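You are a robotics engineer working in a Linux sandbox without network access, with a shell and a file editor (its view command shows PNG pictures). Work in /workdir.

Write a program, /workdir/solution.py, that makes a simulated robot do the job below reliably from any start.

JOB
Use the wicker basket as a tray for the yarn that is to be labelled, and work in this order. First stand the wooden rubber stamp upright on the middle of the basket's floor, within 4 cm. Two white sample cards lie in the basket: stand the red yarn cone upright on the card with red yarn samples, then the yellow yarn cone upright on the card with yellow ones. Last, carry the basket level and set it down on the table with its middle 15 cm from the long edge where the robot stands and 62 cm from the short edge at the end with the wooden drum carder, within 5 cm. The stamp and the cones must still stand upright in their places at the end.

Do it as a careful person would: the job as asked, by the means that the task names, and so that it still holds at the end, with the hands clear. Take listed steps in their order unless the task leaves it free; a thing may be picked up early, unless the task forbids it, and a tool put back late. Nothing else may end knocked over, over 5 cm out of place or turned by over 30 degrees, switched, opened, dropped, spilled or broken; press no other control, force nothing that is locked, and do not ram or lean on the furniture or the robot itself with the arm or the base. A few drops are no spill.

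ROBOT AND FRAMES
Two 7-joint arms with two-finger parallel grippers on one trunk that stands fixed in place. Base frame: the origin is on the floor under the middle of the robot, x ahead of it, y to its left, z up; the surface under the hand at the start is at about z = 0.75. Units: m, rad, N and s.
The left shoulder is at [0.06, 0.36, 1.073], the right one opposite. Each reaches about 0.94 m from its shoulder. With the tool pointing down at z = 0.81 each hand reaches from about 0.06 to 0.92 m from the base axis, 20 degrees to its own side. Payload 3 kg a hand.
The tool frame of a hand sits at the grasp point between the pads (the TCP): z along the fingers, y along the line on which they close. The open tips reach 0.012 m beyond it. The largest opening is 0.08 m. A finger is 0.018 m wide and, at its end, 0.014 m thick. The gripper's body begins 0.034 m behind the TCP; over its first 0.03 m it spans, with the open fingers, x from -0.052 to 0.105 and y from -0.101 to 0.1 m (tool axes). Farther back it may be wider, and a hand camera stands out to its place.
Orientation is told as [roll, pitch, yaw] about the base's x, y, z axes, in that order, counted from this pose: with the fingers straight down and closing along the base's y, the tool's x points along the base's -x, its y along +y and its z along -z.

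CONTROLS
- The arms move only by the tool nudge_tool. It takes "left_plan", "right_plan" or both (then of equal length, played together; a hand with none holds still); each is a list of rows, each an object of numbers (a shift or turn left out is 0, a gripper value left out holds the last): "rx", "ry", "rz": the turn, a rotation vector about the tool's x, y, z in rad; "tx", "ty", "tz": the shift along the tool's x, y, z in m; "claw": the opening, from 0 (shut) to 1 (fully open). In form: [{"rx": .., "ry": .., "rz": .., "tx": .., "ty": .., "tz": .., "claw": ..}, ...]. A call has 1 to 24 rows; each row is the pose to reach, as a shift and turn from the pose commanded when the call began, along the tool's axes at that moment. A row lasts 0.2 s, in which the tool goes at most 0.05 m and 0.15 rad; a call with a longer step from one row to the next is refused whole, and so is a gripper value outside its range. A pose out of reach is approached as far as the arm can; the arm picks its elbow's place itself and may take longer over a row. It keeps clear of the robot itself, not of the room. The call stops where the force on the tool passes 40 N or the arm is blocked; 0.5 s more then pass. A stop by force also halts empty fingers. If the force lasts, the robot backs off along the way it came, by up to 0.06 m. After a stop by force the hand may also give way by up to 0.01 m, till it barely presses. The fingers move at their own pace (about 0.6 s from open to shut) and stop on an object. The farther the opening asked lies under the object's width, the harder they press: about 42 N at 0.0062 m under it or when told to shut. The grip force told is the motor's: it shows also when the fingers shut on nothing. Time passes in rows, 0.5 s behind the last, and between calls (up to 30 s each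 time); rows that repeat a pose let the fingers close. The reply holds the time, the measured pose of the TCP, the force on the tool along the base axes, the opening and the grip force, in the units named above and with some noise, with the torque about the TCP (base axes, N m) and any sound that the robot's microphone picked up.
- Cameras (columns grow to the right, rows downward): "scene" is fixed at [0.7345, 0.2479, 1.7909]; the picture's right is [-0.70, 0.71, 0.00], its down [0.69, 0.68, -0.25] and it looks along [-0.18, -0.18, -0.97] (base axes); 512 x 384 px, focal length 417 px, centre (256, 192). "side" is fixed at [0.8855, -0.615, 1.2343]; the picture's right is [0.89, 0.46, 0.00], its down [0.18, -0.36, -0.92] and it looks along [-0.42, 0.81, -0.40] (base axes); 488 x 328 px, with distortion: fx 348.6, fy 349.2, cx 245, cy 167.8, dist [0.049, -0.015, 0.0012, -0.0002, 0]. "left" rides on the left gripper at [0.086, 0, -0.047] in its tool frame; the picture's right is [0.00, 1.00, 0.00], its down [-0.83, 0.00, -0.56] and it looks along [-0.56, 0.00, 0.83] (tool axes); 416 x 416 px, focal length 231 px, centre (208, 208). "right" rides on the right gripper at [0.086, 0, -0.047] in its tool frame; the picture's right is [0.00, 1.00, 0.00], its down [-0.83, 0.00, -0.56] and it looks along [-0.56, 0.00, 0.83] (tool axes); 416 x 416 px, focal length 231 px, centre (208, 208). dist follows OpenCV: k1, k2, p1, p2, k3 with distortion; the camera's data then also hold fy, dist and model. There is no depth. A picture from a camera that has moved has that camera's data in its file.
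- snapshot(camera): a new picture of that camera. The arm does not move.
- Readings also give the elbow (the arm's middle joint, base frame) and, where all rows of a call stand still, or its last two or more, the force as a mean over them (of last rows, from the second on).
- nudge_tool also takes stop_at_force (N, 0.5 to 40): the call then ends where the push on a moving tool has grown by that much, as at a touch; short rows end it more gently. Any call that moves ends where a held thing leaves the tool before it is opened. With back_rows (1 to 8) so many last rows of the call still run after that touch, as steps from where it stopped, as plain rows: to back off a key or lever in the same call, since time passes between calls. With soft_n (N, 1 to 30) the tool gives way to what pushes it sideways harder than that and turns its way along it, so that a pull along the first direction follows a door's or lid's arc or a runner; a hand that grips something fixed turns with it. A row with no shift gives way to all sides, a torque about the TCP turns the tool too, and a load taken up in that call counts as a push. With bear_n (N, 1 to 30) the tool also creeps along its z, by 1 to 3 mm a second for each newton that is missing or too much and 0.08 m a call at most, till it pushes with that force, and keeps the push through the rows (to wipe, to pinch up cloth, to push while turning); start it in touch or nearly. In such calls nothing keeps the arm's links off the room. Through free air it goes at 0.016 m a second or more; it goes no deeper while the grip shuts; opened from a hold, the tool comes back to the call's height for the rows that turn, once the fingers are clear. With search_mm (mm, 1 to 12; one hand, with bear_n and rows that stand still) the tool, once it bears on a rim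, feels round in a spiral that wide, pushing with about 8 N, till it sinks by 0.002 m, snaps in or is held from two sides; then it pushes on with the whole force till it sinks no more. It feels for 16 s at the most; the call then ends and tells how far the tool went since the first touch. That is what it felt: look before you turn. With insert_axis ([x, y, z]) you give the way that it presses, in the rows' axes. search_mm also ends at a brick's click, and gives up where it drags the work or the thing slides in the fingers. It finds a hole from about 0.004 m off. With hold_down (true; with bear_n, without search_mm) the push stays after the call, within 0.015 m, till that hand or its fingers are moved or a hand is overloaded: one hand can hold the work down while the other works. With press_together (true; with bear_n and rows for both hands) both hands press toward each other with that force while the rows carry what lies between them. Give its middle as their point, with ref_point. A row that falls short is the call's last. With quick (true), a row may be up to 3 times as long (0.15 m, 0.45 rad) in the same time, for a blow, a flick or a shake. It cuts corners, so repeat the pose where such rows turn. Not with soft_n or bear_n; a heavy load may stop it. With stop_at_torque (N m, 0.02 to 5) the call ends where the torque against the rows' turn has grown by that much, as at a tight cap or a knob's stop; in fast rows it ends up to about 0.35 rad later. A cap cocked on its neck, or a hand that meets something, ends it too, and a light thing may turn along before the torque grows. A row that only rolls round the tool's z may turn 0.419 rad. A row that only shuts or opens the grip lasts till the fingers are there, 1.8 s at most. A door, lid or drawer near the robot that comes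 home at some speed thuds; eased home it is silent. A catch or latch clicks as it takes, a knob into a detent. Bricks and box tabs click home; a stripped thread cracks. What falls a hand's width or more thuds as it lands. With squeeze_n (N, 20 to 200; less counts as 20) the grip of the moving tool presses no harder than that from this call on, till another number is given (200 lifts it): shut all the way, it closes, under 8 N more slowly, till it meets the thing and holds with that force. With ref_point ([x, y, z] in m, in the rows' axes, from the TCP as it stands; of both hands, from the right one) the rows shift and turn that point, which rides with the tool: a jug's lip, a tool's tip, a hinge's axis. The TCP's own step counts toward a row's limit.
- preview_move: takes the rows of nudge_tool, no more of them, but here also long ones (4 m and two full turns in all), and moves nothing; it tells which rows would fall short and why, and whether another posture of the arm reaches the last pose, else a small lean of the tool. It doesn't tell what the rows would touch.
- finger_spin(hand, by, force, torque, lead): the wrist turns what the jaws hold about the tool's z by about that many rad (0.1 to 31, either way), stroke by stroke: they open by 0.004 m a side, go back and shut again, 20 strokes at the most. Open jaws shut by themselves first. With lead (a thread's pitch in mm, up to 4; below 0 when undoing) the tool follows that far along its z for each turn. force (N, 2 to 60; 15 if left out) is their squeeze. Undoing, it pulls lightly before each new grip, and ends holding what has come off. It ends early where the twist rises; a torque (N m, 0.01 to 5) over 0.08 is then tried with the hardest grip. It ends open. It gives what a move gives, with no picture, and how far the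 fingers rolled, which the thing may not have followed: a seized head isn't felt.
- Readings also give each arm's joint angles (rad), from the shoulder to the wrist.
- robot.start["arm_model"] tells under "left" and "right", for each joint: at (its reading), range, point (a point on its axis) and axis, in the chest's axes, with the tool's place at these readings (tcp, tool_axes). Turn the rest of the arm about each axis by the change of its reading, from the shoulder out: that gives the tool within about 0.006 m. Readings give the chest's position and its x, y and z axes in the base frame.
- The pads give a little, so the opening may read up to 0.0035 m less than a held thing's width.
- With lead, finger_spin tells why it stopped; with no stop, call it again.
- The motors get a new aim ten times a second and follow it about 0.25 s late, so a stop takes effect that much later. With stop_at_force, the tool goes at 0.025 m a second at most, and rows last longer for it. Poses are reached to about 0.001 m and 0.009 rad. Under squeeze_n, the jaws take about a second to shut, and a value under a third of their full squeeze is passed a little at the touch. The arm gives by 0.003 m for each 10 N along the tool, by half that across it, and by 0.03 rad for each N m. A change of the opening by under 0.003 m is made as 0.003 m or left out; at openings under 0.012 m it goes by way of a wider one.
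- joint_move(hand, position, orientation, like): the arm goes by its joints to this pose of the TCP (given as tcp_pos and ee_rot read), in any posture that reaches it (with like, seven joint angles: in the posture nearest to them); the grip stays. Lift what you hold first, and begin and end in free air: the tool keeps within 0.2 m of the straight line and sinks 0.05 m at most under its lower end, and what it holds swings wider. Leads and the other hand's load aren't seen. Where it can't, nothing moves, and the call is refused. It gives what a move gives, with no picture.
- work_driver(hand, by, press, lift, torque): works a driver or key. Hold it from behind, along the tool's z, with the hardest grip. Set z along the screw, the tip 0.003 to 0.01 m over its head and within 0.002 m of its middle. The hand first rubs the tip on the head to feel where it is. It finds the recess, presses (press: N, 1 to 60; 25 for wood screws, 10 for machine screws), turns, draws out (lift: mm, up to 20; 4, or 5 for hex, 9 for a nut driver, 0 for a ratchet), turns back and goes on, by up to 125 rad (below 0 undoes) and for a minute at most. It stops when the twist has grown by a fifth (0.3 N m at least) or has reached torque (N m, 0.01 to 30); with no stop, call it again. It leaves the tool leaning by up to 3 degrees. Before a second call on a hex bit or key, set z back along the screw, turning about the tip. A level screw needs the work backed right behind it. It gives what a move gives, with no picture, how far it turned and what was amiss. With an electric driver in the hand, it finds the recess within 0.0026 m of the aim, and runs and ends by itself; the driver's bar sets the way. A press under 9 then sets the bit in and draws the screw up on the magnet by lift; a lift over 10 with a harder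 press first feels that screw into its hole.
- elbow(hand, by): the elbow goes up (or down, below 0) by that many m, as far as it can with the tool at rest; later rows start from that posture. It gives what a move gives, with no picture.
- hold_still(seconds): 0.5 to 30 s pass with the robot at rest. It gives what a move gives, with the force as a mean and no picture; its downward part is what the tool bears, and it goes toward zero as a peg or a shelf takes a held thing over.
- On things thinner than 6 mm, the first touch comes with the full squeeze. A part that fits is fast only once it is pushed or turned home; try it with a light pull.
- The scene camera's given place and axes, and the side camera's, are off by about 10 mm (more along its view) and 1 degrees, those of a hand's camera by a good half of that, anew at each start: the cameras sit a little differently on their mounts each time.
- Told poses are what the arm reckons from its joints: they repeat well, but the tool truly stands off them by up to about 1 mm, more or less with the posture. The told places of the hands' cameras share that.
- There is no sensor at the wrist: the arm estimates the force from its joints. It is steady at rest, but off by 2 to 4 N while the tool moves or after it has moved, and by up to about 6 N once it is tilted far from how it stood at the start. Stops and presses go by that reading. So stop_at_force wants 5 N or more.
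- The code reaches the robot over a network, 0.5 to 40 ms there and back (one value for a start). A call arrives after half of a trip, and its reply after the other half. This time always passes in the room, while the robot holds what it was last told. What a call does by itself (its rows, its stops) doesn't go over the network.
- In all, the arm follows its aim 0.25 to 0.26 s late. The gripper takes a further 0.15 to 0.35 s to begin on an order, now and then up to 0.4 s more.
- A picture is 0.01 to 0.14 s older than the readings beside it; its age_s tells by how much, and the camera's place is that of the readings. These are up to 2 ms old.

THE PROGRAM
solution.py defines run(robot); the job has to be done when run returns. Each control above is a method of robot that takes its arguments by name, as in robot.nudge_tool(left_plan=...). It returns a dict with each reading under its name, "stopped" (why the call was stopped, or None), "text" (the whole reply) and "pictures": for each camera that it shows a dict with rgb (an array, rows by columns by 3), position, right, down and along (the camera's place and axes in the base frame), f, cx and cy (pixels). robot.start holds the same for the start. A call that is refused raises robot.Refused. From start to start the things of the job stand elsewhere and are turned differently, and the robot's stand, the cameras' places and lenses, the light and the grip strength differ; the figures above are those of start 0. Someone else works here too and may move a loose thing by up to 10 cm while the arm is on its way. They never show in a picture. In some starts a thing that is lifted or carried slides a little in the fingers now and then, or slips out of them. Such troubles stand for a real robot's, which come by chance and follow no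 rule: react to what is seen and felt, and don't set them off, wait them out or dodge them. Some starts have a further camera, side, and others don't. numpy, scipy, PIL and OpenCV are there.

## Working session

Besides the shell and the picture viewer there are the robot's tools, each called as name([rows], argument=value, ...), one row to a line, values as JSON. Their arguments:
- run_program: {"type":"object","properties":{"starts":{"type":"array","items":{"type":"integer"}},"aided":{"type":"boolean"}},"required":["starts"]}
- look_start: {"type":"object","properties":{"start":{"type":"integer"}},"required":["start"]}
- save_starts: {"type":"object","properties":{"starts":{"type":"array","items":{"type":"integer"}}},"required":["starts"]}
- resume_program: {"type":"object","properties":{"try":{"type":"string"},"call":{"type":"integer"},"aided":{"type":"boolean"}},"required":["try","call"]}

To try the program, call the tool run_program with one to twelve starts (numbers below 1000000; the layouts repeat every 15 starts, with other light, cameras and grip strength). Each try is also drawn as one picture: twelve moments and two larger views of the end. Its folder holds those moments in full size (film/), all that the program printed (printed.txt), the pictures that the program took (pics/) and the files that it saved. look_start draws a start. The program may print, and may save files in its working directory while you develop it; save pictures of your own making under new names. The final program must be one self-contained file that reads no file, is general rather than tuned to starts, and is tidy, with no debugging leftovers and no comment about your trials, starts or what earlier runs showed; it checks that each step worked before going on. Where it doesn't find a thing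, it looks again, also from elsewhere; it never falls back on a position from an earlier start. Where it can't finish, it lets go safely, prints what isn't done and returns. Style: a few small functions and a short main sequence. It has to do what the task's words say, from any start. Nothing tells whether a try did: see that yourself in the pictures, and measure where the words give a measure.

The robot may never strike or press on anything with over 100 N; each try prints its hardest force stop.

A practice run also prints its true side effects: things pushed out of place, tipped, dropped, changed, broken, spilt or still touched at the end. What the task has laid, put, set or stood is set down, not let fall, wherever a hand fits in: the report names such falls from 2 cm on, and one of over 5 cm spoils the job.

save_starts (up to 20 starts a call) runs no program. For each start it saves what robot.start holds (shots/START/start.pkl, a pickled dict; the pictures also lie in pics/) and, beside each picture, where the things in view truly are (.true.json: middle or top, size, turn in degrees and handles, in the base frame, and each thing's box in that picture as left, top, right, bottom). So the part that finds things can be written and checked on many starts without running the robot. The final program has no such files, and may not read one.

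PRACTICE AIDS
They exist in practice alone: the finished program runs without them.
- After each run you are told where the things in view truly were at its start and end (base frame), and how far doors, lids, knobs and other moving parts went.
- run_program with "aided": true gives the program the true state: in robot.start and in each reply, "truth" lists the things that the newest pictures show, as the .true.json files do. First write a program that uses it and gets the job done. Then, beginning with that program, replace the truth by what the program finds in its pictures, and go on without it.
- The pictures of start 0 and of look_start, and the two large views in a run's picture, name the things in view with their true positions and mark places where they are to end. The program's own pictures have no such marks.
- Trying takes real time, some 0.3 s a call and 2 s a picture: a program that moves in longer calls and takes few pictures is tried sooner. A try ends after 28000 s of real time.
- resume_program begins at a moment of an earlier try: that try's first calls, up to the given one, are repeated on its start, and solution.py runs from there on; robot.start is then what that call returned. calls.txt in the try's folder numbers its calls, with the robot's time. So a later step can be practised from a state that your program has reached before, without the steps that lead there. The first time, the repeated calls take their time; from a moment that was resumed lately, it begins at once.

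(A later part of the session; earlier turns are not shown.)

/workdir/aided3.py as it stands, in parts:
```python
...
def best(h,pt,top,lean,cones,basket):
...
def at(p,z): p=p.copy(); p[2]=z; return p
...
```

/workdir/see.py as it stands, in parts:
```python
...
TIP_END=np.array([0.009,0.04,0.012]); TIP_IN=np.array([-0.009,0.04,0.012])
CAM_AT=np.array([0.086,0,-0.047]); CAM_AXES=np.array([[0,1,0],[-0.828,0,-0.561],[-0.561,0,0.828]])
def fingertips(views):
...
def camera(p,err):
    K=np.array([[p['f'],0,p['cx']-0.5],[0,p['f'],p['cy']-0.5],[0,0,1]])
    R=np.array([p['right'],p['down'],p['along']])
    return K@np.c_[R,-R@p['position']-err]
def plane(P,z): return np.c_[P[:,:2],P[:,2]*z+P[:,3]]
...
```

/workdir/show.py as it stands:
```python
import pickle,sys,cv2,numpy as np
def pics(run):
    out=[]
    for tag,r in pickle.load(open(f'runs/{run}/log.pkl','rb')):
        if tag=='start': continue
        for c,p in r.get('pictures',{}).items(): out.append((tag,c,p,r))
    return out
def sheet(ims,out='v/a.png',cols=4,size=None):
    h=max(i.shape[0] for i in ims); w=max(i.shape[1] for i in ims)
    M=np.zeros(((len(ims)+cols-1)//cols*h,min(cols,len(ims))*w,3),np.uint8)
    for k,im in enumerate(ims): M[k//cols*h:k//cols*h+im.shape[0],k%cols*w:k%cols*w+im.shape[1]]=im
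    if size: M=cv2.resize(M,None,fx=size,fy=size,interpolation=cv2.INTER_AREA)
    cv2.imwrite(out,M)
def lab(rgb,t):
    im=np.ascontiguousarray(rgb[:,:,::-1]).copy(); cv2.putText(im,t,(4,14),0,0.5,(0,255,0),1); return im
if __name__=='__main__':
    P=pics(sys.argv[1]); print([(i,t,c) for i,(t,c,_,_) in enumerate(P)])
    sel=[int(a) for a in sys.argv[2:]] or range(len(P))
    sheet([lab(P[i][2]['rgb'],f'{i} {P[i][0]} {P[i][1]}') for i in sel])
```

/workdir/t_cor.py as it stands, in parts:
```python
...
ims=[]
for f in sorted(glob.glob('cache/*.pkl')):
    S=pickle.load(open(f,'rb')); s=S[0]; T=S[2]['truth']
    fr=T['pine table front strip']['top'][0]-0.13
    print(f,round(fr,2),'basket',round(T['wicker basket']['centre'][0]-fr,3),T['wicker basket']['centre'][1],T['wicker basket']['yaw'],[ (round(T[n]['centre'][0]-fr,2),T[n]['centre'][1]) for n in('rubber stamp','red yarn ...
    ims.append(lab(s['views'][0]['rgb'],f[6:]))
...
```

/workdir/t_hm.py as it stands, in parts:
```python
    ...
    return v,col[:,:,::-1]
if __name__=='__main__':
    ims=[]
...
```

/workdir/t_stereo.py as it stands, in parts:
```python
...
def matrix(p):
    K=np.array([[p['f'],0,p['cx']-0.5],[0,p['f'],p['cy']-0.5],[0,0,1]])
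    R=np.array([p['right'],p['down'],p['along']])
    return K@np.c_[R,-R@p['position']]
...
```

View /workdir/v/a.png

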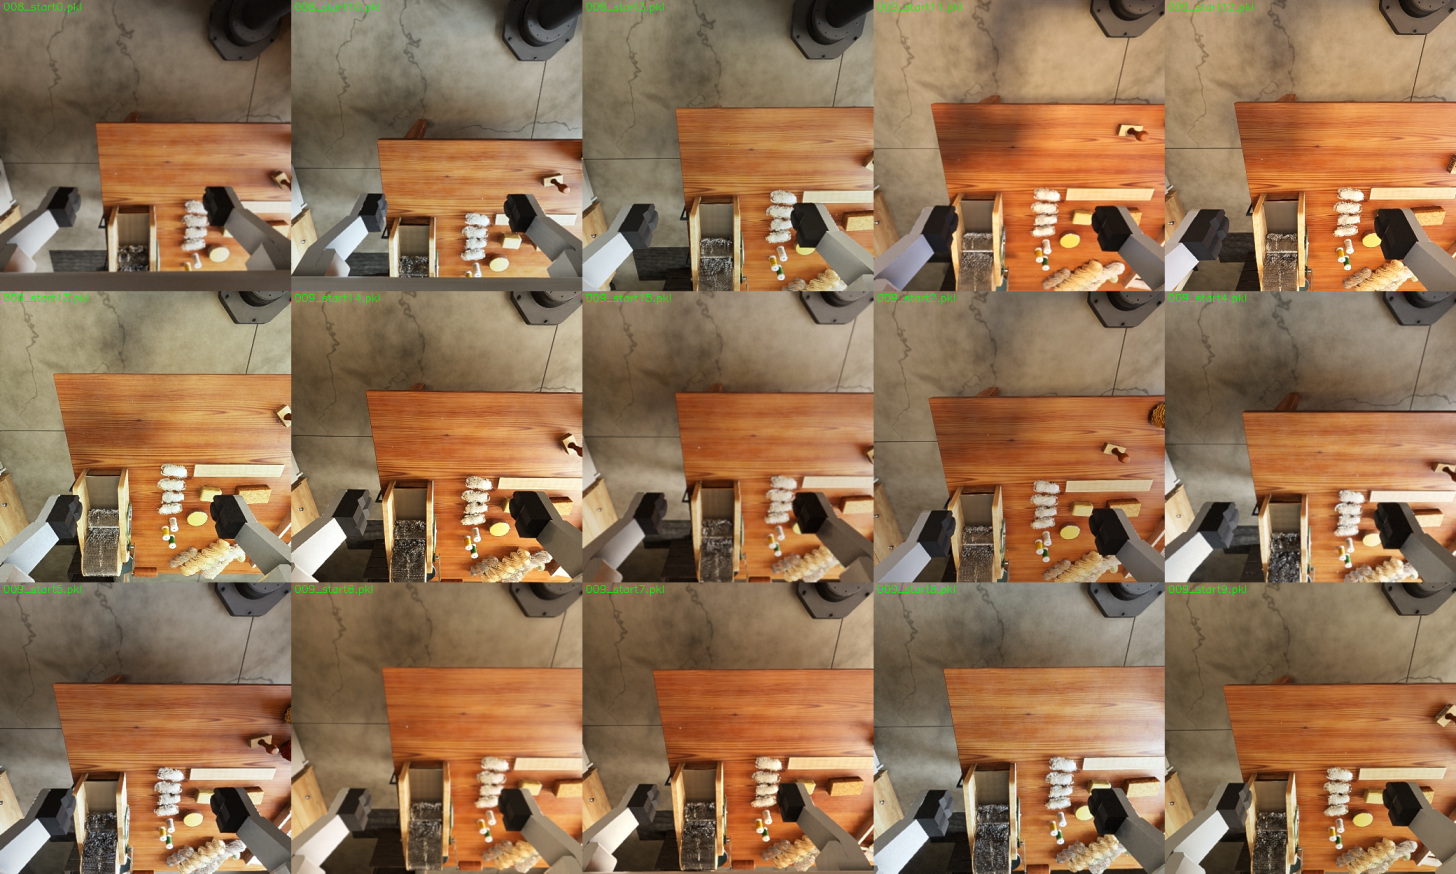

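```bash
mkdir -p /workdir/src && cd /workdir && cat > src/a_head.py <<'E'
"""Load the wicker basket with the stamp and the two yarn cones, then carry it to its place.

The hand cameras find everything: pictures from a few nearby places give a height map, to
which the known shapes are fitted. Each round looks at the table, does the first step that
is still open and leaves it to the next look to confirm it.

A hand pose is [x, y, z, yaw, lean, roll]; a thing's pose is [x, y, z, yaw, tilt] of its
foot; the basket's pose is [x, y, yaw], with yaw 0 when its long side lies along y.
"""
from collections import namedtuple

import cv2
import numpy as np
from scipy.sparse.csgraph import dijkstra
from scipy.spatial.transform import Rotation

TABLE, FLOOR, RIM = 0.75, 0.758, 0.88       # heights: table top, basket floor, basket rim
HALF_RIM = np.array([0.118, 0.173])         # from the basket's middle to its rim's centre line
HALF_CARD = np.array([0.064, 0.038])
FROM_CORNER = np.array([0.15, 0.62])        # the basket's goal, from the corner by the carder

# outline: (height, radius) pairs; grip: height of the TCP over the foot; widths: the openings
# that tell a sound grip; slack: how far from its place it may stand
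Kind = namedtuple("Kind", "outline grip widths slack")
CONE = Kind(np.array([(0, .029), (.02, .036), (.128, .02), (.131, .013), (.15, .012)]),
            0.122, (0.032, 0.058), 0.02)
KNOB = Kind(np.array([(0, .035), (.024, .035), (.025, .01), (.048, .009), (.06, .015), (.078, .011)]),
            0.048, (0.009, 0.026), 0.03)
STAMP, RED, YELLOW = "stamp", "red cone", "yellow cone"
KINDS = {STAMP: KNOB, RED: CONE, YELLOW: CONE}      # in the order of the job
LYING = np.radians(98)                              # tilt of a cone that lies on its side

SIDES = {"left": 1, "right": -1}
CELL, MAP_CORNER, MAP_SIZE = 0.003, np.array([0.3, -0.8]), (240, 540)

View = namedtuple("View", "matrix rgb")


class Stuck(Exception):
    """The job can't be taken any further."""


# ---------------------------------------------------------------- geometry

def wrap(angle):
    return (angle + np.pi) % (2 * np.pi) - np.pi


def turn(yaw, tilt=0.0):
    return Rotation.from_euler("ZY", [yaw, tilt]).as_matrix()


def grid(*axes):
    return np.stack(np.meshgrid(*axes, indexing="ij"), axis=-1)


def span(low, high, step):
    return np.linspace(low, high, int(np.ceil((high - low) / step - 1e-6)) + 1)


def at_height(xy, z):
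    return np.concatenate([xy, np.full(xy.shape[:-1] + (1,), z)], axis=-1)


def from_basket(basket, xy):
    return basket[:2] + xy @ turn(basket[2])[:2, :2].T


def to_basket(basket, xy):
    return (xy - basket[:2]) @ turn(basket[2])[:2, :2]


def outside_rim(basket, xy):
    """Signed distance from the centre line of the rim, a rectangle with round corners."""
    over = np.abs(to_basket(basket, xy)) - HALF_RIM + 0.02
    return np.linalg.norm(np.maximum(over, 0), axis=-1) + np.minimum(over.max(axis=-1), 0) - 0.02


def ground(basket, xy):
    return FLOOR if outside_rim(basket, xy) < 0 else TABLE


def outside_thing(kind, pose, points):
    """Signed distance of points from a thing, roughly."""
    local = (points - pose[:3]) @ turn(*pose[3:])
    z, radius = local[..., 2], np.linalg.norm(local[..., :2], axis=-1)
    return np.max([radius - np.interp(z, *kind.outline.T), z - kind.outline[-1, 0], -z], axis=0)


def solid(kind, step):
    """Points that fill a thing standing at the origin."""
    across = span(-0.036, 0.036, step)
    points = grid(across, across, span(0, kind.outline[-1, 0], step)).reshape(-1, 3)
    return points[outside_thing(kind, np.zeros(5), points) <= 0]

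E
cat > src/b_see.py <<'E'

# ---------------------------------------------------------------- seeing

def mount_offset(pictures):
    """How far a hand camera sits off its told place, from where it sees the open fingertips."""
    inner, end = np.array([0.04, 0.0456, 0.1021]), np.array([0.04, 0.0307, 0.0920])
    brightest = np.max([p["rgb"].max(axis=2) for p in pictures], axis=0)
    dark = cv2.morphologyEx(np.uint8(brightest[245:350] < 130), cv2.MORPH_OPEN, np.ones((7, 7)))
    tips = []
    for first, inner_side in ((70, 1), (246, 0)):
        blobs = cv2.connectedComponentsWithStats(dark[:, first:first + 100])[2][1:]
        if not len(blobs):
            return np.zeros(3)
        u, v, width = blobs[blobs[:, 4].argmax(), :3]
        tips.append((first + u + inner_side * width, 245 + v))
    f, (u, v) = pictures[0]["f"], np.mean(tips, axis=0) - [pictures[0]["cx"], pictures[0]["cy"]]
    depth = 2 * inner[0] * f / (tips[1][0] - tips[0][0])
    along = inner[2] - depth
    offset = np.array([-u / f * depth, end[1] - v / f * (end[2] - along), along])
    return offset if np.abs(offset).max() < 0.025 else np.zeros(3)


def as_view(picture, offset):
    f, axes = picture["f"], np.array([picture[k] for k in ("right", "down", "along")])
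    lens = np.array([[f, 0, picture["cx"] - 0.5], [0, f, picture["cy"] - 0.5], [0, 0, 1]])
    return View(lens @ np.c_[axes, -axes @ picture["position"] - offset], picture["rgb"])


def log_colours(view, points):
    """Logarithm of the RGB that a view shows at these points; nan outside the picture."""
    image = points @ view.matrix[:, :3].T + view.matrix[:, 3]
    pixels = np.atleast_3d(image[..., :2] / image[..., 2:]).reshape(len(points), -1, 2)
    rgb = cv2.remap(np.log(np.float32(view.rgb) + 8), np.float32(pixels), None,
                    cv2.INTER_LINEAR, borderValue=(np.nan,) * 3)
    return rgb.reshape(points.shape)


def point_cloud(views):
    """For each pixel of the last view, the level at which the other views agree with it."""
    def blur(image, sigma=1.8):
        return cv2.GaussianBlur(image, (0, 0), sigma)

    def onto(view, z):
        return np.c_[view.matrix[:, :2], view.matrix[:, 2:] @ [z, 1]]

    greys = [np.log(np.float32(view.rgb) + 12).mean(axis=2) for view in views]
    *others, own = [blur(grey, 0.7) - blur(grey, 2.5) for grey in greys]
    levels, energy, match = TABLE + span(-0.015, 0.19, 0.003), blur(own * own) + 1e-4, []
    for z in levels:
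        warped = [cv2.warpPerspective(other, onto(views[-1], z) @ np.linalg.inv(onto(view, z)),
                                      own.shape[::-1]) for other, view in zip(others, views)]
        alike = [2 * blur(w * own) / (blur(w * w) + energy) for w in warped]
        match.append((sum(alike) - np.min(alike, axis=0)) / (len(alike) - 1))
    level = np.uint8(np.argmax(match, axis=0))
    smooth = cv2.blur(np.float32(cv2.absdiff(cv2.medianBlur(level, 7), level) < 3), (5, 5))
    v, u = np.nonzero((np.max(match, axis=0) > 0.55) & (smooth > 0.7) & (level < len(levels) - 1))
    back = np.linalg.inv(views[-1].matrix[:, :3])
    eye, rays = -back @ views[-1].matrix[:, 3], np.c_[u, v, np.ones(len(u))] @ back.T
    points = eye + rays * ((levels[level[v, u]] - eye[2]) / rays[:, 2])[:, None]
    return points[rays[:, 2] < -0.4]


def cells(xy):
    index = np.clip(np.rint((xy - MAP_CORNER) / CELL).astype(int), 0, np.array(MAP_SIZE) - 1)
    return index[..., 0], index[..., 1]


def height_map(points):
    """[x, y, z] of the highest point in each cell of the table; z is nan where there is none."""
    top = at_height(MAP_CORNER + CELL * grid(*map(np.arange, MAP_SIZE)), np.nan)
    np.fmax.at(top[..., 2], cells(points[:, :2]), points[:, 2])
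    top[[0, -1], :, 2] = top[:, [0, -1], 2] = np.nan
    return top


def fit(top, surface, spots, yaws):
    """Score and [x, y, yaw] of the place where a shape's upper surface matches the map best."""
    weights = (surface[:, 2] - TABLE) ** 2

    def scores(spots, yaw):
        turned = surface @ turn(yaw).T
        gap = np.abs(top[..., 2][cells(spots[:, None] + turned[:, :2])] - turned[:, 2])
        return np.nan_to_num(np.exp(-(gap / 0.015) ** 2) - 0.5 * (gap > 0.03)) @ weights / weights.sum()

    if not len(spots):
        return 0.0, None
    coarse = np.array([scores(spots, yaw) for yaw in yaws])
    k, n = np.unravel_index(coarse.argmax(), coarse.shape)
    spots = spots[n] + grid(*[span(-0.012, 0.012, 0.002)] * 2).reshape(-1, 2)
    yaws = yaws[k] + span(-1, 1, 0.2) * np.ptp(yaws[:2])
    fine = np.array([scores(spots, yaw) for yaw in yaws])
    share = np.exp((fine - fine.max()) / 0.04)
    return fine.max(), np.r_[share.sum(axis=0) @ spots, share.sum(axis=1) @ yaws] / share.sum()


def find_basket(top):
    xy = grid(span(-0.13, 0.13, 0.007), span(-0.19, 0.19, 0.007))
    rim = at_height(xy[np.abs(outside_rim(np.zeros(3), xy)) < 0.008], RIM)
    spots = top[::4, ::4, :2].reshape(-1, 2)
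    high = np.float32(np.abs(top[..., 2] - RIM) < 0.012)
    around = cv2.blur(high, (135, 135))[::4, ::4].ravel()
    score, basket = fit(top, rim[::3], spots[around > 0.7 * around.max()], span(-0.8, 0.8, 0.06))
    DBG.append(('basket',round(score,2)))
    return basket if score > 0.45 else None


def find_shape(top, basket, kind, tilt):
    """The best-matching pose of a shape with this tilt, or None."""
    points = solid(kind, 0.004) @ turn(0, tilt).T
    points = points[np.argsort(-points[:, 2])]
    surface = points[np.unique(np.rint(points[:, :2] / 0.004), axis=0, return_index=True)[1]]
    peak = surface[surface[:, 2] > points[0, 2] - 0.003].mean(axis=0) * [1, 1, 0]
    lift = -points[-1, 2]
    surface = surface - peak + [0, 0, TABLE + lift + 0.003]
    spots = top[::2, ::2][np.abs(top[::2, ::2, 2] - surface[:, 2].max()) < 0.015, :2]
    score, place = fit(top, surface, spots, span(-np.pi, np.pi, 0.25) if tilt else np.zeros(1))
    DBG.append((('cone' if kind is CONE else 'knob')+('L' if tilt else ''),round(score,2)))
    if score < 0.25:
        return None
    xy = place[:2] - (turn(place[2]) @ peak)[:2]
    return np.r_[xy, ground(basket, xy) + lift, place[2], tilt]


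def yarn_name(views, pose):
    yarn = solid(CONE, 0.006)
    yarn = yarn[(yarn[:, 2] > 0.04) & (yarn[:, 2] < 0.115)] @ turn(*pose[3:]).T + pose[:3]
    rgb = np.vstack([log_colours(view, yarn) for view in views])
    DBG.append(('rg',round(np.nanmedian(rgb[:, 0] - rgb[:, 1]),2)))
    return RED if np.nanmedian(rgb[:, 0] - rgb[:, 1]) > 0.55 else YELLOW


def find_things(top, views, basket):
    """Poses of the cones and the stamp that the map shows; what is found is wiped off it."""
    top[np.abs(outside_rim(basket, top[..., :2]) + 0.004) < 0.022, 2] = np.nan
    things = {}
    for kind, tilt in [(CONE, 0), (CONE, 0), (CONE, LYING), (CONE, LYING), (KNOB, 0)]:
        pose = find_shape(top, basket, kind, tilt) if len(things) < 2 or kind is KNOB else None
        if pose is not None:
            things.setdefault(STAMP if kind is KNOB else yarn_name(views, pose), pose)
            top[outside_thing(kind, pose, top) < 0.015, 2] = np.nan
    return things


def find_cards(view, basket):
    """The middle of each cone's card in the basket's frame, or None."""
    xy = grid(span(-0.11, 0.11, 0.002), span(-0.16, 0.16, 0.002))
    rgb = log_colours(view, at_height(from_basket(basket, xy), FLOOR))
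    white = np.nan_to_num(rgb[..., 2] - rgb[..., 0], nan=-1)
    white = cv2.threshold(cv2.normalize(white, None, 0, 255, cv2.NORM_MINMAX, cv2.CV_8U), 0, 1, cv2.THRESH_OTSU)[1]
    cover = cv2.blur(np.float32(white), tuple(np.int32(HALF_CARD[::-1] / 0.001)), borderType=cv2.BORDER_CONSTANT)
    cards = []
    for half in (xy[..., 1] < -0.04, xy[..., 1] > 0.04):
        middle = xy[half & (cover >= cover[half].max() - 0.01)].mean(axis=0)
        card = rgb[(np.abs(xy - middle) < HALF_CARD - 0.007).all(axis=-1)]
        tint = -np.diff(card - np.nanmedian(card, axis=0), axis=1)
        red, yellow = tint[tint.sum(axis=1) >= np.nanpercentile(tint.sum(axis=1), 90)].mean(axis=0)
        cards.append((red / (red + yellow), cover[half].max(), middle))
    yellow, red = sorted(cards, key=lambda card: card[0])
    DBG.append(('cards',np.round([yellow[0],red[0],yellow[1],red[1]],2)))
    if min(red[1], yellow[1]) > 0.5 and red[0] - yellow[0] > 0.15:
        return {RED: red[2], YELLOW: yellow[2]}


def find_corner(view):
    """[x, y] of the table's near right corner, where reddish wood meets the floor, or None."""
    xs, ys = span(0.35, 0.8, 0.004), span(-1.15, -0.5, 0.004)
    rgb = log_colours(view, at_height(grid(xs, ys), TABLE))
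    redness = rgb[..., 0] - rgb[..., 1]

    def edge(band, places):
        line = np.ma.median(np.ma.masked_invalid(band), axis=1).filled(np.nan)
        rise = np.nan_to_num(np.convolve(line, [1, 1, 1, 0, -1, -1, -1], "valid") / 3)
        return places[3 + rise.argmax()], rise.max()

    x, step_x = edge(redness[:, ys > -0.72], xs)
    y, step_y = edge(redness[(xs > x + 0.02) & (xs < x + 0.15)].T, ys)
    DBG.append(('corner',round(step_x,2),round(step_y,2)))
    return np.array([x, y]) if min(step_x, step_y) > 0.12 else None

E
python3 - <<'E'
from see import *
for p in (TIP_IN,TIP_END): print(CAM_AXES@(p-CAM_AT))
E
cat > t_see.py <<'E'
import pickle,glob,sys,time,numpy as np
DBG=[]
exec(open('src/a_head.py').read()+open('src/b_see.py').read())
np.set_printoptions(suppress=True,linewidth=200,precision=1)
NAMES={STAMP:'rubber stamp',RED:'red yarn cone',YELLOW:'yellow yarn cone'}
def rep(things,T,only=None):
    out=[]
    for n,tn in NAMES.items():
        if only and tn not in only: continue
        t=T[tn]
        if n not in things: out.append(f'{n[:3]} MISSING(tilt {t["tilt"]})'); continue
        p=things[n]; c=p[:3]+turn(*p[3:])[:,2]*KINDS[n].outline[-1,0]/2
        out.append(f'{n[:3]} {(c-t["centre"])[:2]*1000}'+(f' tilt {np.degrees(p[4]):.0f}/{t["tilt"]} yaw {np.degrees(p[3]):.0f}/{t["yaw"]}' if p[4] or t['tilt']>3 else ''))
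    return out
if __name__=='__main__':
  for f in sorted(glob.glob('cache/*.pkl')):
    S=pickle.load(open(f,'rb')); print(f)
    V=lambda s:as_view(s['views'][-1],s['err'])
    T=S[2]['truth']; DBG.clear(); c=find_corner(V(S[0])); print('  corner',(c+FROM_CORNER-np.array(T['pine table front strip']['top'][:2])-[0.02,-0.33])*1000,DBG)
    for tag in('wide','fallen','filled'):
        ss=[s for s in S if s['tag']==tag]
        if not ss: continue
        T=ss[-1]['truth']; DBG.clear(); t0=time.time()
        top=height_map(np.vstack([s['pts'] for s in ss])); b=find_basket(top); tb=T['wicker basket']
        things=find_things(top,[V(s) for s in ss],b)
        print('  ',tag,'b',(b[:2]-tb['centre'][:2])*1000,round(np.degrees(wrap(2*(b[2]-np.radians(tb['yaw']-90)))/2),1),rep(things,T),round(time.time()-t0,1),'\n        ',' '.join(f'{a}:{v}' for a,v in DBG))
        if tag=='wide':
            DBG.clear(); cards=find_cards(V(ss[0]),b); print('   cards',cards and [(from_basket(b,cards[n])-T[n.split()[0]+' yarn sample card']['centre'][:2])*1000 for n in cards],(DBG[0][1]*100))
            for s in S:
                if s['tag'].startswith('close'):
                    DBG.clear(); print('     ',s['tag'][:9],rep(find_things(height_map(s['pts']),[V(s)],b),s['truth'],s['tag']),' '.join(f'{a}:{v}' for a,v in DBG))
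E
python3 t_see.py 2>&1 | head -80
```

```text
[0.04     0.045561 0.102147]
[0.04     0.030657 0.092049]
cache/008_start0.pkl
  corner [-6.8 -3.1] [('corner', np.float64(0.29), np.float64(0.35))]
   wide b [-2.2  0.8] 0.2 ['sta [ 2.8 -7.6]', 'red [2.7 1. ]', 'yel [ 0.  -3.1]'] 0.2 
         basket:0.77 cone:0.49 rg:0.4399999976158142 cone:0.46 rg:0.8600000143051147 knob:0.53
   cards [array([1.8, 5.6]), array([2.5, 4.9])] [ 46.  78.  99. 100.]
   filled b [-0.5 -1.5] -0.2 ['sta [3.5 0.8]', 'red [ -1.6 190.4]', 'yel MISSING(tilt 0)'] 0.3 
         basket:0.65 cone:0.46 rg:0.6000000238418579 cone:0.47 rg:0.7599999904632568 coneL:0.02 coneL:0.02 knob:0.67
cache/008_start10.pkl
  corner [-9.   3.1] [('corner', np.float64(0.34), np.float64(0.36))]
   wide b [ 0.7 -0.8] -0.7 ['sta [ 3.6 -0.8]', 'red [1.9 0.9]', 'yel [-0.4 -0.7]'] 0.1 
         basket:0.67 cone:0.32 rg:0.23000000417232513 cone:0.25 rg:1.0099999904632568 knob:0.46
   cards [array([ 1.9, -0.8]), array([0.8, 0.1])] [ 34.  50. 100.  96.]
   filled b [-0.4 -0.4] -0.3 ['sta [ 1.3 -0.8]', 'red [ 0.7 -0.5]', 'yel [-0.8  1.7]'] 0.1 
         basket:0.79 cone:0.46 rg:0.03999999910593033 cone:0.4 rg:1.149999976158142 knob:0.69
cache/008_start3.pkl
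  corner [-4.6 -3.1] [('corner', np.float64(0.32), np.float64(0.39))]
   wide b [0.9 0.3] 0.5 ['sta [ 4.4 -0.1]', 'red [0.  1.8]', 'yel [-1.1 -1. ]'] 0.1 
         basket:0.7 cone:0.52 rg:1.0299999713897705 cone:0.57 rg:0.3700000047683716 knob:0.49
   cards [array([-1. , -2.4]), array([0.2, 0.5])] [ 37.  64. 100. 100.]
   filled b [0.4 0.8] 0.1 ['sta [ 2.3 -1.8]', 'red [ 0.  -0.2]', 'yel [-1.1  2.2]'] 0.1 
         basket:0.67 cone:0.52 rg:0.11999999731779099 cone:0.46 rg:1.190000057220459 knob:0.61
cache/009_start11.pkl
  corner [1.2 1.2] [('corner', np.float64(0.32), np.float64(0.45))]
   wide b [1.  2.7] 0.5 ['sta [ 5.2 -4.3]', 'red [6.4 0.2]', 'yel [4.7 0.4]'] 0.2 
         basket:0.71 cone:0.45 rg:0.30000001192092896 cone:0.46 rg:1.2599999904632568 knob:0.63
   cards [array([-0.6,  6.6]), array([-0.2,  7.2])] [ 33.  55. 100.  97.]
      close rub ['sta [ 2.6 -1.8]'] cone:-0.04 cone:-0.04 coneL:0.24 coneL:0.24 knob:0.65
      close rub ['sta [ 3.  -0.8]'] cone:0.51 rg:1.3600000143051147 cone:0.37 rg:0.3199999928474426 knob:0.59
      close red ['red [-0.1  1.8]'] cone:0.5 rg:1.1699999570846558 cone:0.0 coneL:0.24 coneL:0.24 knob:0.54
   fallen b [0.1 4.3] -0.2 ['sta [1.8 4.6]', 'red [1.2 5. ]', 'yel [4.6 4.9] tilt 98/98 yaw -93/172.0'] 0.2 
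         basket:0.76 cone:0.37 rg:1.2100000381469727 cone:0.01 coneL:0.72 rg:0.4300000071525574 knob:0.6
   filled b [0.5 1.5] 0.3 ['sta [3.4 1.6]', 'red [0.3 2.1]', 'yel MISSING(tilt 0)'] 0.3 
         basket:0.7 cone:0.35 rg:1.190000057220459 cone:-0.2 coneL:0.03 coneL:0.03 knob:0.69
cache/009_start12.pkl
  corner [-2.8 -0.9] [('corner', np.float64(0.31), np.float64(0.41))]
   wide b [ 0.3 -1.3] 0.2 ['sta [ 3.3 -4.7]', 'red [ 0.5 -2.3]', 'yel [ 2.1 -0.3]'] 0.2 
         basket:0.86 cone:0.53 rg:0.4399999976158142 cone:0.41 rg:1.2400000095367432 knob:0.62
   cards [array([ 1.2, -2.9]), array([-0.4, -1.7])] [ 32.  61. 100.  98.]
      close rub ['sta [4.7 1.4]'] cone:-0.17 cone:-0.17 coneL:0.22 coneL:0.22 knob:0.64
      close rub ['sta [ 2.3 -3.5]'] cone:-0.29 cone:-0.29 coneL:0.01 coneL:0.01 knob:0.47
      close red ['red [ 0.8 -1.1]'] cone:0.44 rg:1.0800000429153442 cone:-0.1 coneL:-0.02 coneL:-0.02 knob:0.12
   fallen b [ 0.5 -0.8] 0.3 ['sta [ 2.4 -2.8]', 'red [-0.1 -1.5]', 'yel [2.5 0.1] tilt 98/98 yaw -83/-1.0'] 0.3 
         basket:0.81 cone:0.34 rg:1.2799999713897705 cone:-0.16 coneL:0.9 rg:0.3499999940395355 knob:0.6
   filled b [-0.5 -2.5] 0.8 ['sta [-0.4 -5.9]', 'red [-0.5 -1.3]', 'yel MISSING(tilt 0)'] 0.3 
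         basket:0.71 cone:0.38 rg:1.2300000190734863 cone:-0.15 coneL:0.05 coneL:0.05 knob:0.52
cache/009_start13.pkl
  corner [-8.6  5.2] [('corner', np.float64(0.29), np.float64(0.41))]
   wide b [0.1 1.1] -0.2 ['sta [-2.4 -5.8]', 'red [-1.4  2.2]', 'yel [-3.2  1.4]'] 0.2 
         basket:0.86 cone:0.53 rg:0.3700000047683716 cone:0.46 rg:1.1100000143051147 knob:0.41
   cards [array([ 0.2, -1. ]), array([ 0.2, -0. ])] [ 32.  49. 100.  98.]
      close rub ['sta [-3.6  2.9]'] cone:-0.25 cone:-0.25 coneL:0.03 coneL:0.03 knob:0.63
      close red ['red [ 0.5 -0.7]'] cone:0.52 rg:1.0700000524520874 cone:0.4 rg:0.28999999165534973 knob:0.02
   fallen b [0.4 0.1] -0.6 ['sta MISSING(tilt 92)', 'red [1.9 0.6]', 'yel [-1.  -0.1]'] 0.1 
         basket:0.89 cone:0.44 rg:0.27000001072883606 cone:0.42 rg:1.0199999809265137 knob:0.04
   filled b [-0.3  0.6] -0.6 ['sta [ 0.8 -1.5]', 'red [0.3 0.8]', 'yel MISSING(tilt 0)'] 0.2 
         basket:0.79 cone:0.4 rg:1.2699999809265137 cone:0.02 coneL:0.01 coneL:0.01 knob:0.63
cache/009_start14.pkl
  corner [-2.8  3.1] [('corner', np.float64(0.33), np.float64(0.43))]
   wide b [6.5 1.8] 0.4 ['sta [ 4.2 -6.2]', 'red [1.3 0.7]', 'yel [0.5 1.8]'] 0.2 
         basket:0.6 cone:0.46 rg:0.3400000035762787 cone:0.44 rg:1.2100000381469727 knob:0.58
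   cards [array([6.6, 4. ]), array([9.2, 1.1])] [ 44.  63. 100. 100.]
      close rub ['sta [-2.   2.4]'] cone:0.54 rg:0.6499999761581421 cone:0.06 coneL:0.15 coneL:0.15 knob:0.69
      close rub ['sta [ 4.6 -4.6]'] cone:0.15 cone:0.15 coneL:0.04 coneL:0.04 knob:0.52
      close red ['red [2.9 6.3]'] cone:0.47 rg:1.25 cone:-0.04 coneL:0.06 coneL:0.06 knob:0.18
   fallen b [7.1 1.5] -0.8 ['sta [9.6 1.3]', 'red [ 6.3 -0.9]', 'yel [ 13.  -11.6] tilt 98/96 yaw 27/-8.0'] 0.2 
         basket:0.54 cone:0.41 rg:0.8600000143051147 cone:-0.06 coneL:0.36 rg:0.4000000059604645 knob:0.51
   filled b [6.  1.8] -1.0 ['sta [8.8 0.1]', 'red [4.6 2.1]', 'yel MISSING(tilt 0)'] 0.3 
         basket:0.58 cone:0.4 rg:0.9100000262260437 cone:0.03 coneL:0.09 coneL:0.09 knob:0.63
cache/009_start15.pkl
  corner [-6.8  0.9] [('corner', np.float64(0.29), np.float64(0.44))]
   wide b [-1.8  2.9] -0.1 ['sta [ 0.4 -1.9]', 'red [0.8 1.5]', 'yel [-1.4 -0.1]'] 0.1 
         basket:0.77 cone:0.54 rg:0.5199999809265137 cone:0.46 rg:1.100000023841858 knob:0.55
   cards [array([0.6, 5.1]), array([0.4, 3.9])] [ 39.  71.  96. 100.]
      close rub ['sta [-0.5  2.5]'] cone:0.44 rg:1.3700000047683716 cone:0.25 rg:0.5600000023841858 coneL:0.11 coneL:0.11 knob:0.69
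      close rub ['sta [ 1.8 -1.7]'] cone:0.07 cone:0.07 coneL:0.04 coneL:0.04 knob:0.68
      close red ['red [ 0.9 -0. ]'] cone:0.54 rg:1.059999942779541 cone:0.0 coneL:0.01 coneL:0.01 knob:0.03
      close red ['red [ 0.4 -0.1]'] cone:0.54 rg:1.0700000524520874 cone:0.0 coneL:0.03 coneL:0.03 knob:0.08
   fallen b [-0.4  2.3] -0.0 ['sta [2.  2.9]', 'red [1.4 1.3]', 'yel [-5.   0.5] tilt 98/98 yaw 81/168.0'] 0.3 
         basket:0.8 cone:0.45 rg:0.8999999761581421 cone:0.01 coneL:0.49 rg:0.3799999952316284 knob:0.63
   filled b [-1.6  0.6] -0.4 ['sta [ 2.2 -0.1]', 'red [1.6 1.2]', 'yel MISSING(tilt 0)'] 0.3 
```

```bash
cd /workdir && cat > t_card.py <<'E'
from t_see import *
from show import sheet,lab
ims=[]
for f in sorted(glob.glob('cache/*.pkl')):
    S=pickle.load(open(f,'rb')); s=S[1]; tb=s['truth']['wicker basket']; b=np.r_[tb['centre'][:2],wrap(2*np.radians(tb['yaw']-90))/2]
    xy=grid(span(-0.11,0.11,0.001),span(-0.16,0.16,0.001))
    rgb=log_colours(as_view(s['views'][-1],s['err']),at_height(from_basket(b,xy),FLOOR))
    ims.append(lab(np.uint8(np.clip(np.exp(np.nan_to_num(rgb))-8,0,255)),f[10:-4]+(' red left' if s['truth']['red yarn sample card']['centre'][1]<b[1] else ' red right')))
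sheet(ims,cols=4)
E
python3 t_card.py
```

```text
(no output)
```

View /workdir/v/a.png

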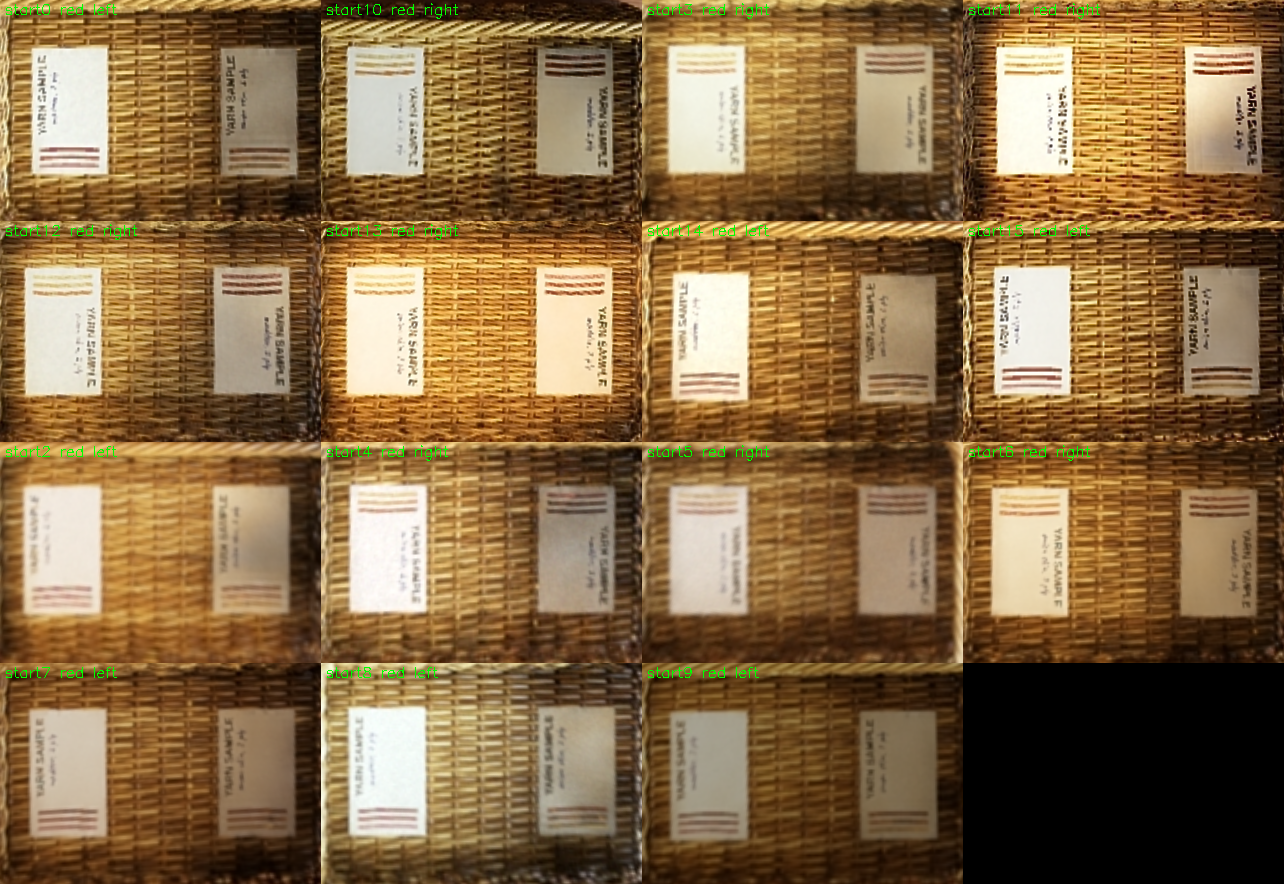

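```bash
cd /workdir && python3 - <<'E'
s=open('src/b_see.py').read()
s=s.replace("weights = (surface[:, 2] - TABLE) ** 2","weights = (surface[:, 2] - TABLE) ** POW")
s=s.replace("""    DBG.append(('rg',round(np.nanmedian(rgb[:, 0] - rgb[:, 1]),2)))
    return RED if np.nanmedian(rgb[:, 0] - rgb[:, 1]) > 0.55 else YELLOW""","""    red, yellow = np.nanmedian(-np.diff(rgb), axis=0)
    DBG.append(('hue',round(float(red/(red+yellow)),2)))
    return RED if red > yellow else YELLOW""")
open('src/b_see.py','w').write(s)
E
cat > t_see2.py <<'E'
import t_see
from t_see import *
D=[]
for f in sorted(glob.glob('cache/*.pkl')):
    S=pickle.load(open(f,'rb')); V=lambda s:as_view(s['views'][-1],s['err'])
    G=[[s for s in S if s['tag']==t] for t in('wide','fallen','filled')]+[[s] for s in S if s['tag'].startswith('close')]
    for ss in G:
        if ss:
            T=ss[-1]['truth']; tb=T['wicker basket']
            D.append((f[10:-4]+' '+ss[0]['tag'],height_map(np.vstack([s['pts'] for s in ss]))[...,2].astype(np.float32),[V(s) for s in ss],T,np.r_[tb['centre'][:2],wrap(2*np.radians(tb['yaw']-90))/2]))
pickle.dump(D,open('D.pkl','wb'))
E
python3 t_see2.py; cat > t_see3.py <<'E'
import t_see
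from t_see import *
D=pickle.load(open('D.pkl','rb'))
fit0=t_see.fit
for t_see.POW in map(float,sys.argv[1:]):
    st={}; hue={RED:[],YELLOW:[]}; err={}
    for tag,h,views,T,b in D:
        top=height_map(np.zeros((0,3))); top[...,2]=h
        calls=[]
        def fit(*a): r=fit0(*a); calls.append(r); return r
        t_see.fit=fit; DBG.clear(); things=find_things(top,views,b)
        for (k,sc),(_,pl) in zip([d for d in DBG if d[0]!='hue'],calls):
            if pl is None: continue
            ok=any(np.linalg.norm(pl[:2]-T[tn]['centre'][:2])<(0.07 if k=='coneL' else 0.015) and (n==STAMP)==(k=='knob') and (T[tn]['tilt']>45)==(k=='coneL') for n,tn in NAMES.items())
            st.setdefault((k,ok),[]).append((float(sc),tag))
        for n,p in things.items():
            if n!=STAMP:
                DBG.clear(); yarn_name(views,p); tn=min((RED,YELLOW),key=lambda m:np.linalg.norm(p[:2]-T[NAMES[m]]['centre'][:2])); hue[tn].append(DBG[0][1])
            if 'close' in tag and NAMES[n] in tag: err.setdefault(n,[]).append((p[:2]-T[NAMES[n]]['centre'][:2])*1000)
    print('POW',t_see.POW)
    for k,v in sorted(st.items()): print(' ',k,len(v),sorted(v,reverse=not k[1])[:5])
    print('  hue',sorted(hue[RED])[:5],sorted(hue[YELLOW])[-5:]); print('  err',{n:(np.mean(e,0),np.std(e,0),np.abs(e).max()) for n,e in err.items()})
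E
python3 t_see3.py 2 4 6
```

```text
POW 2.0
  ('cone', False) 56 [(0.25, 'start15 close rubber stamp'), (0.08, 'start8 close rubber stamp'), (0.07, 'start15 close rubber stamp'), (0.07, 'start15 close rubber stamp'), (0.06, 'start9 fallen')]
  ('cone', True) 93 [(0.06, 'start2 close red yarn cone'), (0.22, 'start4 close rubber stamp'), (0.22, 'start4 close rubber stamp'), (0.25, 'start10 wide'), (0.28, 'start6 close rubber stamp')]
  ('coneL', False) 82 [(0.37, 'start6 close rubber stamp'), (0.33, 'start9 close rubber stamp'), (0.26, 'start9 close rubber stamp'), (0.24, 'start11 close rubber stamp'), (0.24, 'start11 close rubber stamp')]
  ('coneL', True) 10 [(0.24, 'start5 fallen'), (0.24, 'start5 fallen'), (0.36, 'start14 fallen'), (0.49, 'start15 fallen'), (0.51, 'start4 fallen')]
  ('knob', False) 13 [(0.54, 'start11 close red yarn cone'), (0.23, 'start6 close red yarn cone'), (0.21, 'start14 close red yarn cone'), (0.19, 'start2 close red yarn cone'), (0.12, 'start12 close red yarn cone')]
  ('knob', True) 63 [(0.41, 'start13 wide'), (0.44, 'start9 wide'), (0.46, 'start10 wide'), (0.47, 'start12 close rubber stamp'), (0.47, 'start8 close rubber stamp')]
  hue [0.57, 0.58, 0.58, 0.58, 0.6] [0.39, 0.39, 0.39, 0.4, 0.49]
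  err {'stamp': (array([1.6, 0.2]), array([2.5, 2.7]), np.float64(5.718343207696611)), 'red cone': (array([0.8, 0.7]), array([1.1, 2. ]), np.float64(6.284533311261905))}
POW 4.0
  ('cone', False) 56 [(0.29, 'start15 close rubber stamp'), (0.14, 'start14 close rubber stamp'), (0.12, 'start8 close rubber stamp'), (0.1, 'start15 close rubber stamp'), (0.1, 'start15 close rubber stamp')]
  ('cone', True) 93 [(0.1, 'start2 close red yarn cone'), (0.22, 'start4 close rubber stamp'), (0.22, 'start4 close rubber stamp'), (0.26, 'start6 close rubber stamp'), (0.35, 'start9 close rubber stamp')]
  ('coneL', False) 81 [(0.41, 'start6 close rubber stamp'), (0.4, 'start9 close rubber stamp'), (0.31, 'start9 close rubber stamp'), (0.28, 'start11 close rubber stamp'), (0.26, 'start9 close red yarn cone')]
  ('coneL', True) 10 [(0.24, 'start5 fallen'), (0.24, 'start5 fallen'), (0.45, 'start14 fallen'), (0.58, 'start15 fallen'), (0.6, 'start4 fallen')]
  ('knob', False) 14 [(0.63, 'start6 wide'), (0.61, 'start11 close red yarn cone'), (0.36, 'start14 close red yarn cone'), (0.34, 'start6 close red yarn cone'), (0.3, 'start2 close red yarn cone')]
  ('knob', True) 62 [(0.5, 'start13 wide'), (0.51, 'start10 wide'), (0.51, 'start3 wide'), (0.53, 'start9 wide'), (0.62, 'start2 fallen')]
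  hue [0.48, 0.57, 0.58, 0.58, 0.59] [0.38, 0.39, 0.4, 0.44, 0.49]
  err {'stamp': (array([1.6, 0.1]), array([2.4, 2.8]), np.float64(6.198521308891716)), 'red cone': (array([0.8, 0.7]), array([1.1, 1.9]), np.float64(5.935057287308295))}
POW 6.0
  ('cone', False) 55 [(0.3, 'start15 close rubber stamp'), (0.24, 'start14 close rubber stamp'), (0.14, 'start8 close rubber stamp'), (0.12, 'start4 filled'), (0.12, 'start15 close rubber stamp')]
  ('cone', True) 94 [(0.12, 'start2 close red yarn cone'), (0.2, 'start4 close rubber stamp'), (0.2, 'start4 close rubber stamp'), (0.23, 'start6 close rubber stamp'), (0.23, 'start6 close rubber stamp')]
  ('coneL', False) 80 [(0.45, 'start9 close rubber stamp'), (0.45, 'start6 close rubber stamp'), (0.34, 'start9 close rubber stamp'), (0.31, 'start11 close rubber stamp'), (0.3, 'start9 close red yarn cone')]
  ('coneL', True) 10 [(0.24, 'start5 fallen'), (0.24, 'start5 fallen'), (0.52, 'start14 fallen'), (0.65, 'start15 fallen'), (0.65, 'start9 fallen')]
  ('knob', False) 17 [(0.72, 'start14 close rubber stamp'), (0.69, 'start6 wide'), (0.43, 'start9 close rubber stamp'), (0.42, 'start14 close red yarn cone'), (0.37, 'start6 close red yarn cone')]
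  ('knob', True) 59 [(0.49, 'start13 wide'), (0.51, 'start10 wide'), (0.51, 'start3 wide'), (0.56, 'start9 wide'), (0.64, 'start2 fallen')]
  hue [0.27, 0.47, 0.57, 0.58, 0.58] [0.4, 0.44, 0.49, 0.5, 0.63]
  err {'stamp': (array([ 6.7, 28.1]), array([24.9, 70.4]), np.float64(256.14841334104517)), 'red cone': (array([0.8, 0.7]), array([1.2, 1.9]), np.float64(5.745418134409187))}
```

```bash
cd /workdir && cat > t_v.py <<'E'
from t_see import *
from show import sheet,lab
D=pickle.load(open('D.pkl','rb')); ims=[]
for want in sys.argv[1:]:
    for tag,h,views,T,b in D:
        if tag==want:
            h=h[::-1,::-1][:,40:500]; v=cv2.applyColorMap(np.clip((np.nan_to_num(h)-0.74)/0.18*255,0,255).astype(np.uint8),cv2.COLORMAP_TURBO); v[np.isnan(h)]=0
            ims+= [lab(cv2.resize(v[:,:,::-1],(798,416),interpolation=0),tag),np.hstack([w.rgb[:,:,::-1] for w in views[::-1]])]; print(tag,[(T[n]['centre'],T[n]['tilt']) for n in NAMES.values()]); break
sheet(ims,cols=2,size=0.9)
E
python3 t_v.py 'start5 fallen' 'start6 wide' 'start14 fallen'
```

```text
start5 fallen [([0.692, 0.108, 0.797], 0), ([0.677, 0.201, 0.833], 0), ([0.725, -0.178, 0.778], 98)]
start6 wide [([0.647, -0.157, 0.789], 0), ([0.735, -0.011, 0.825], 0), ([0.616, -0.036, 0.825], 0)]
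start14 fallen [([0.671, 0.28, 0.797], 0), ([0.679, 0.195, 0.833], 0), ([0.726, 0.387, 0.788], 96)]
```

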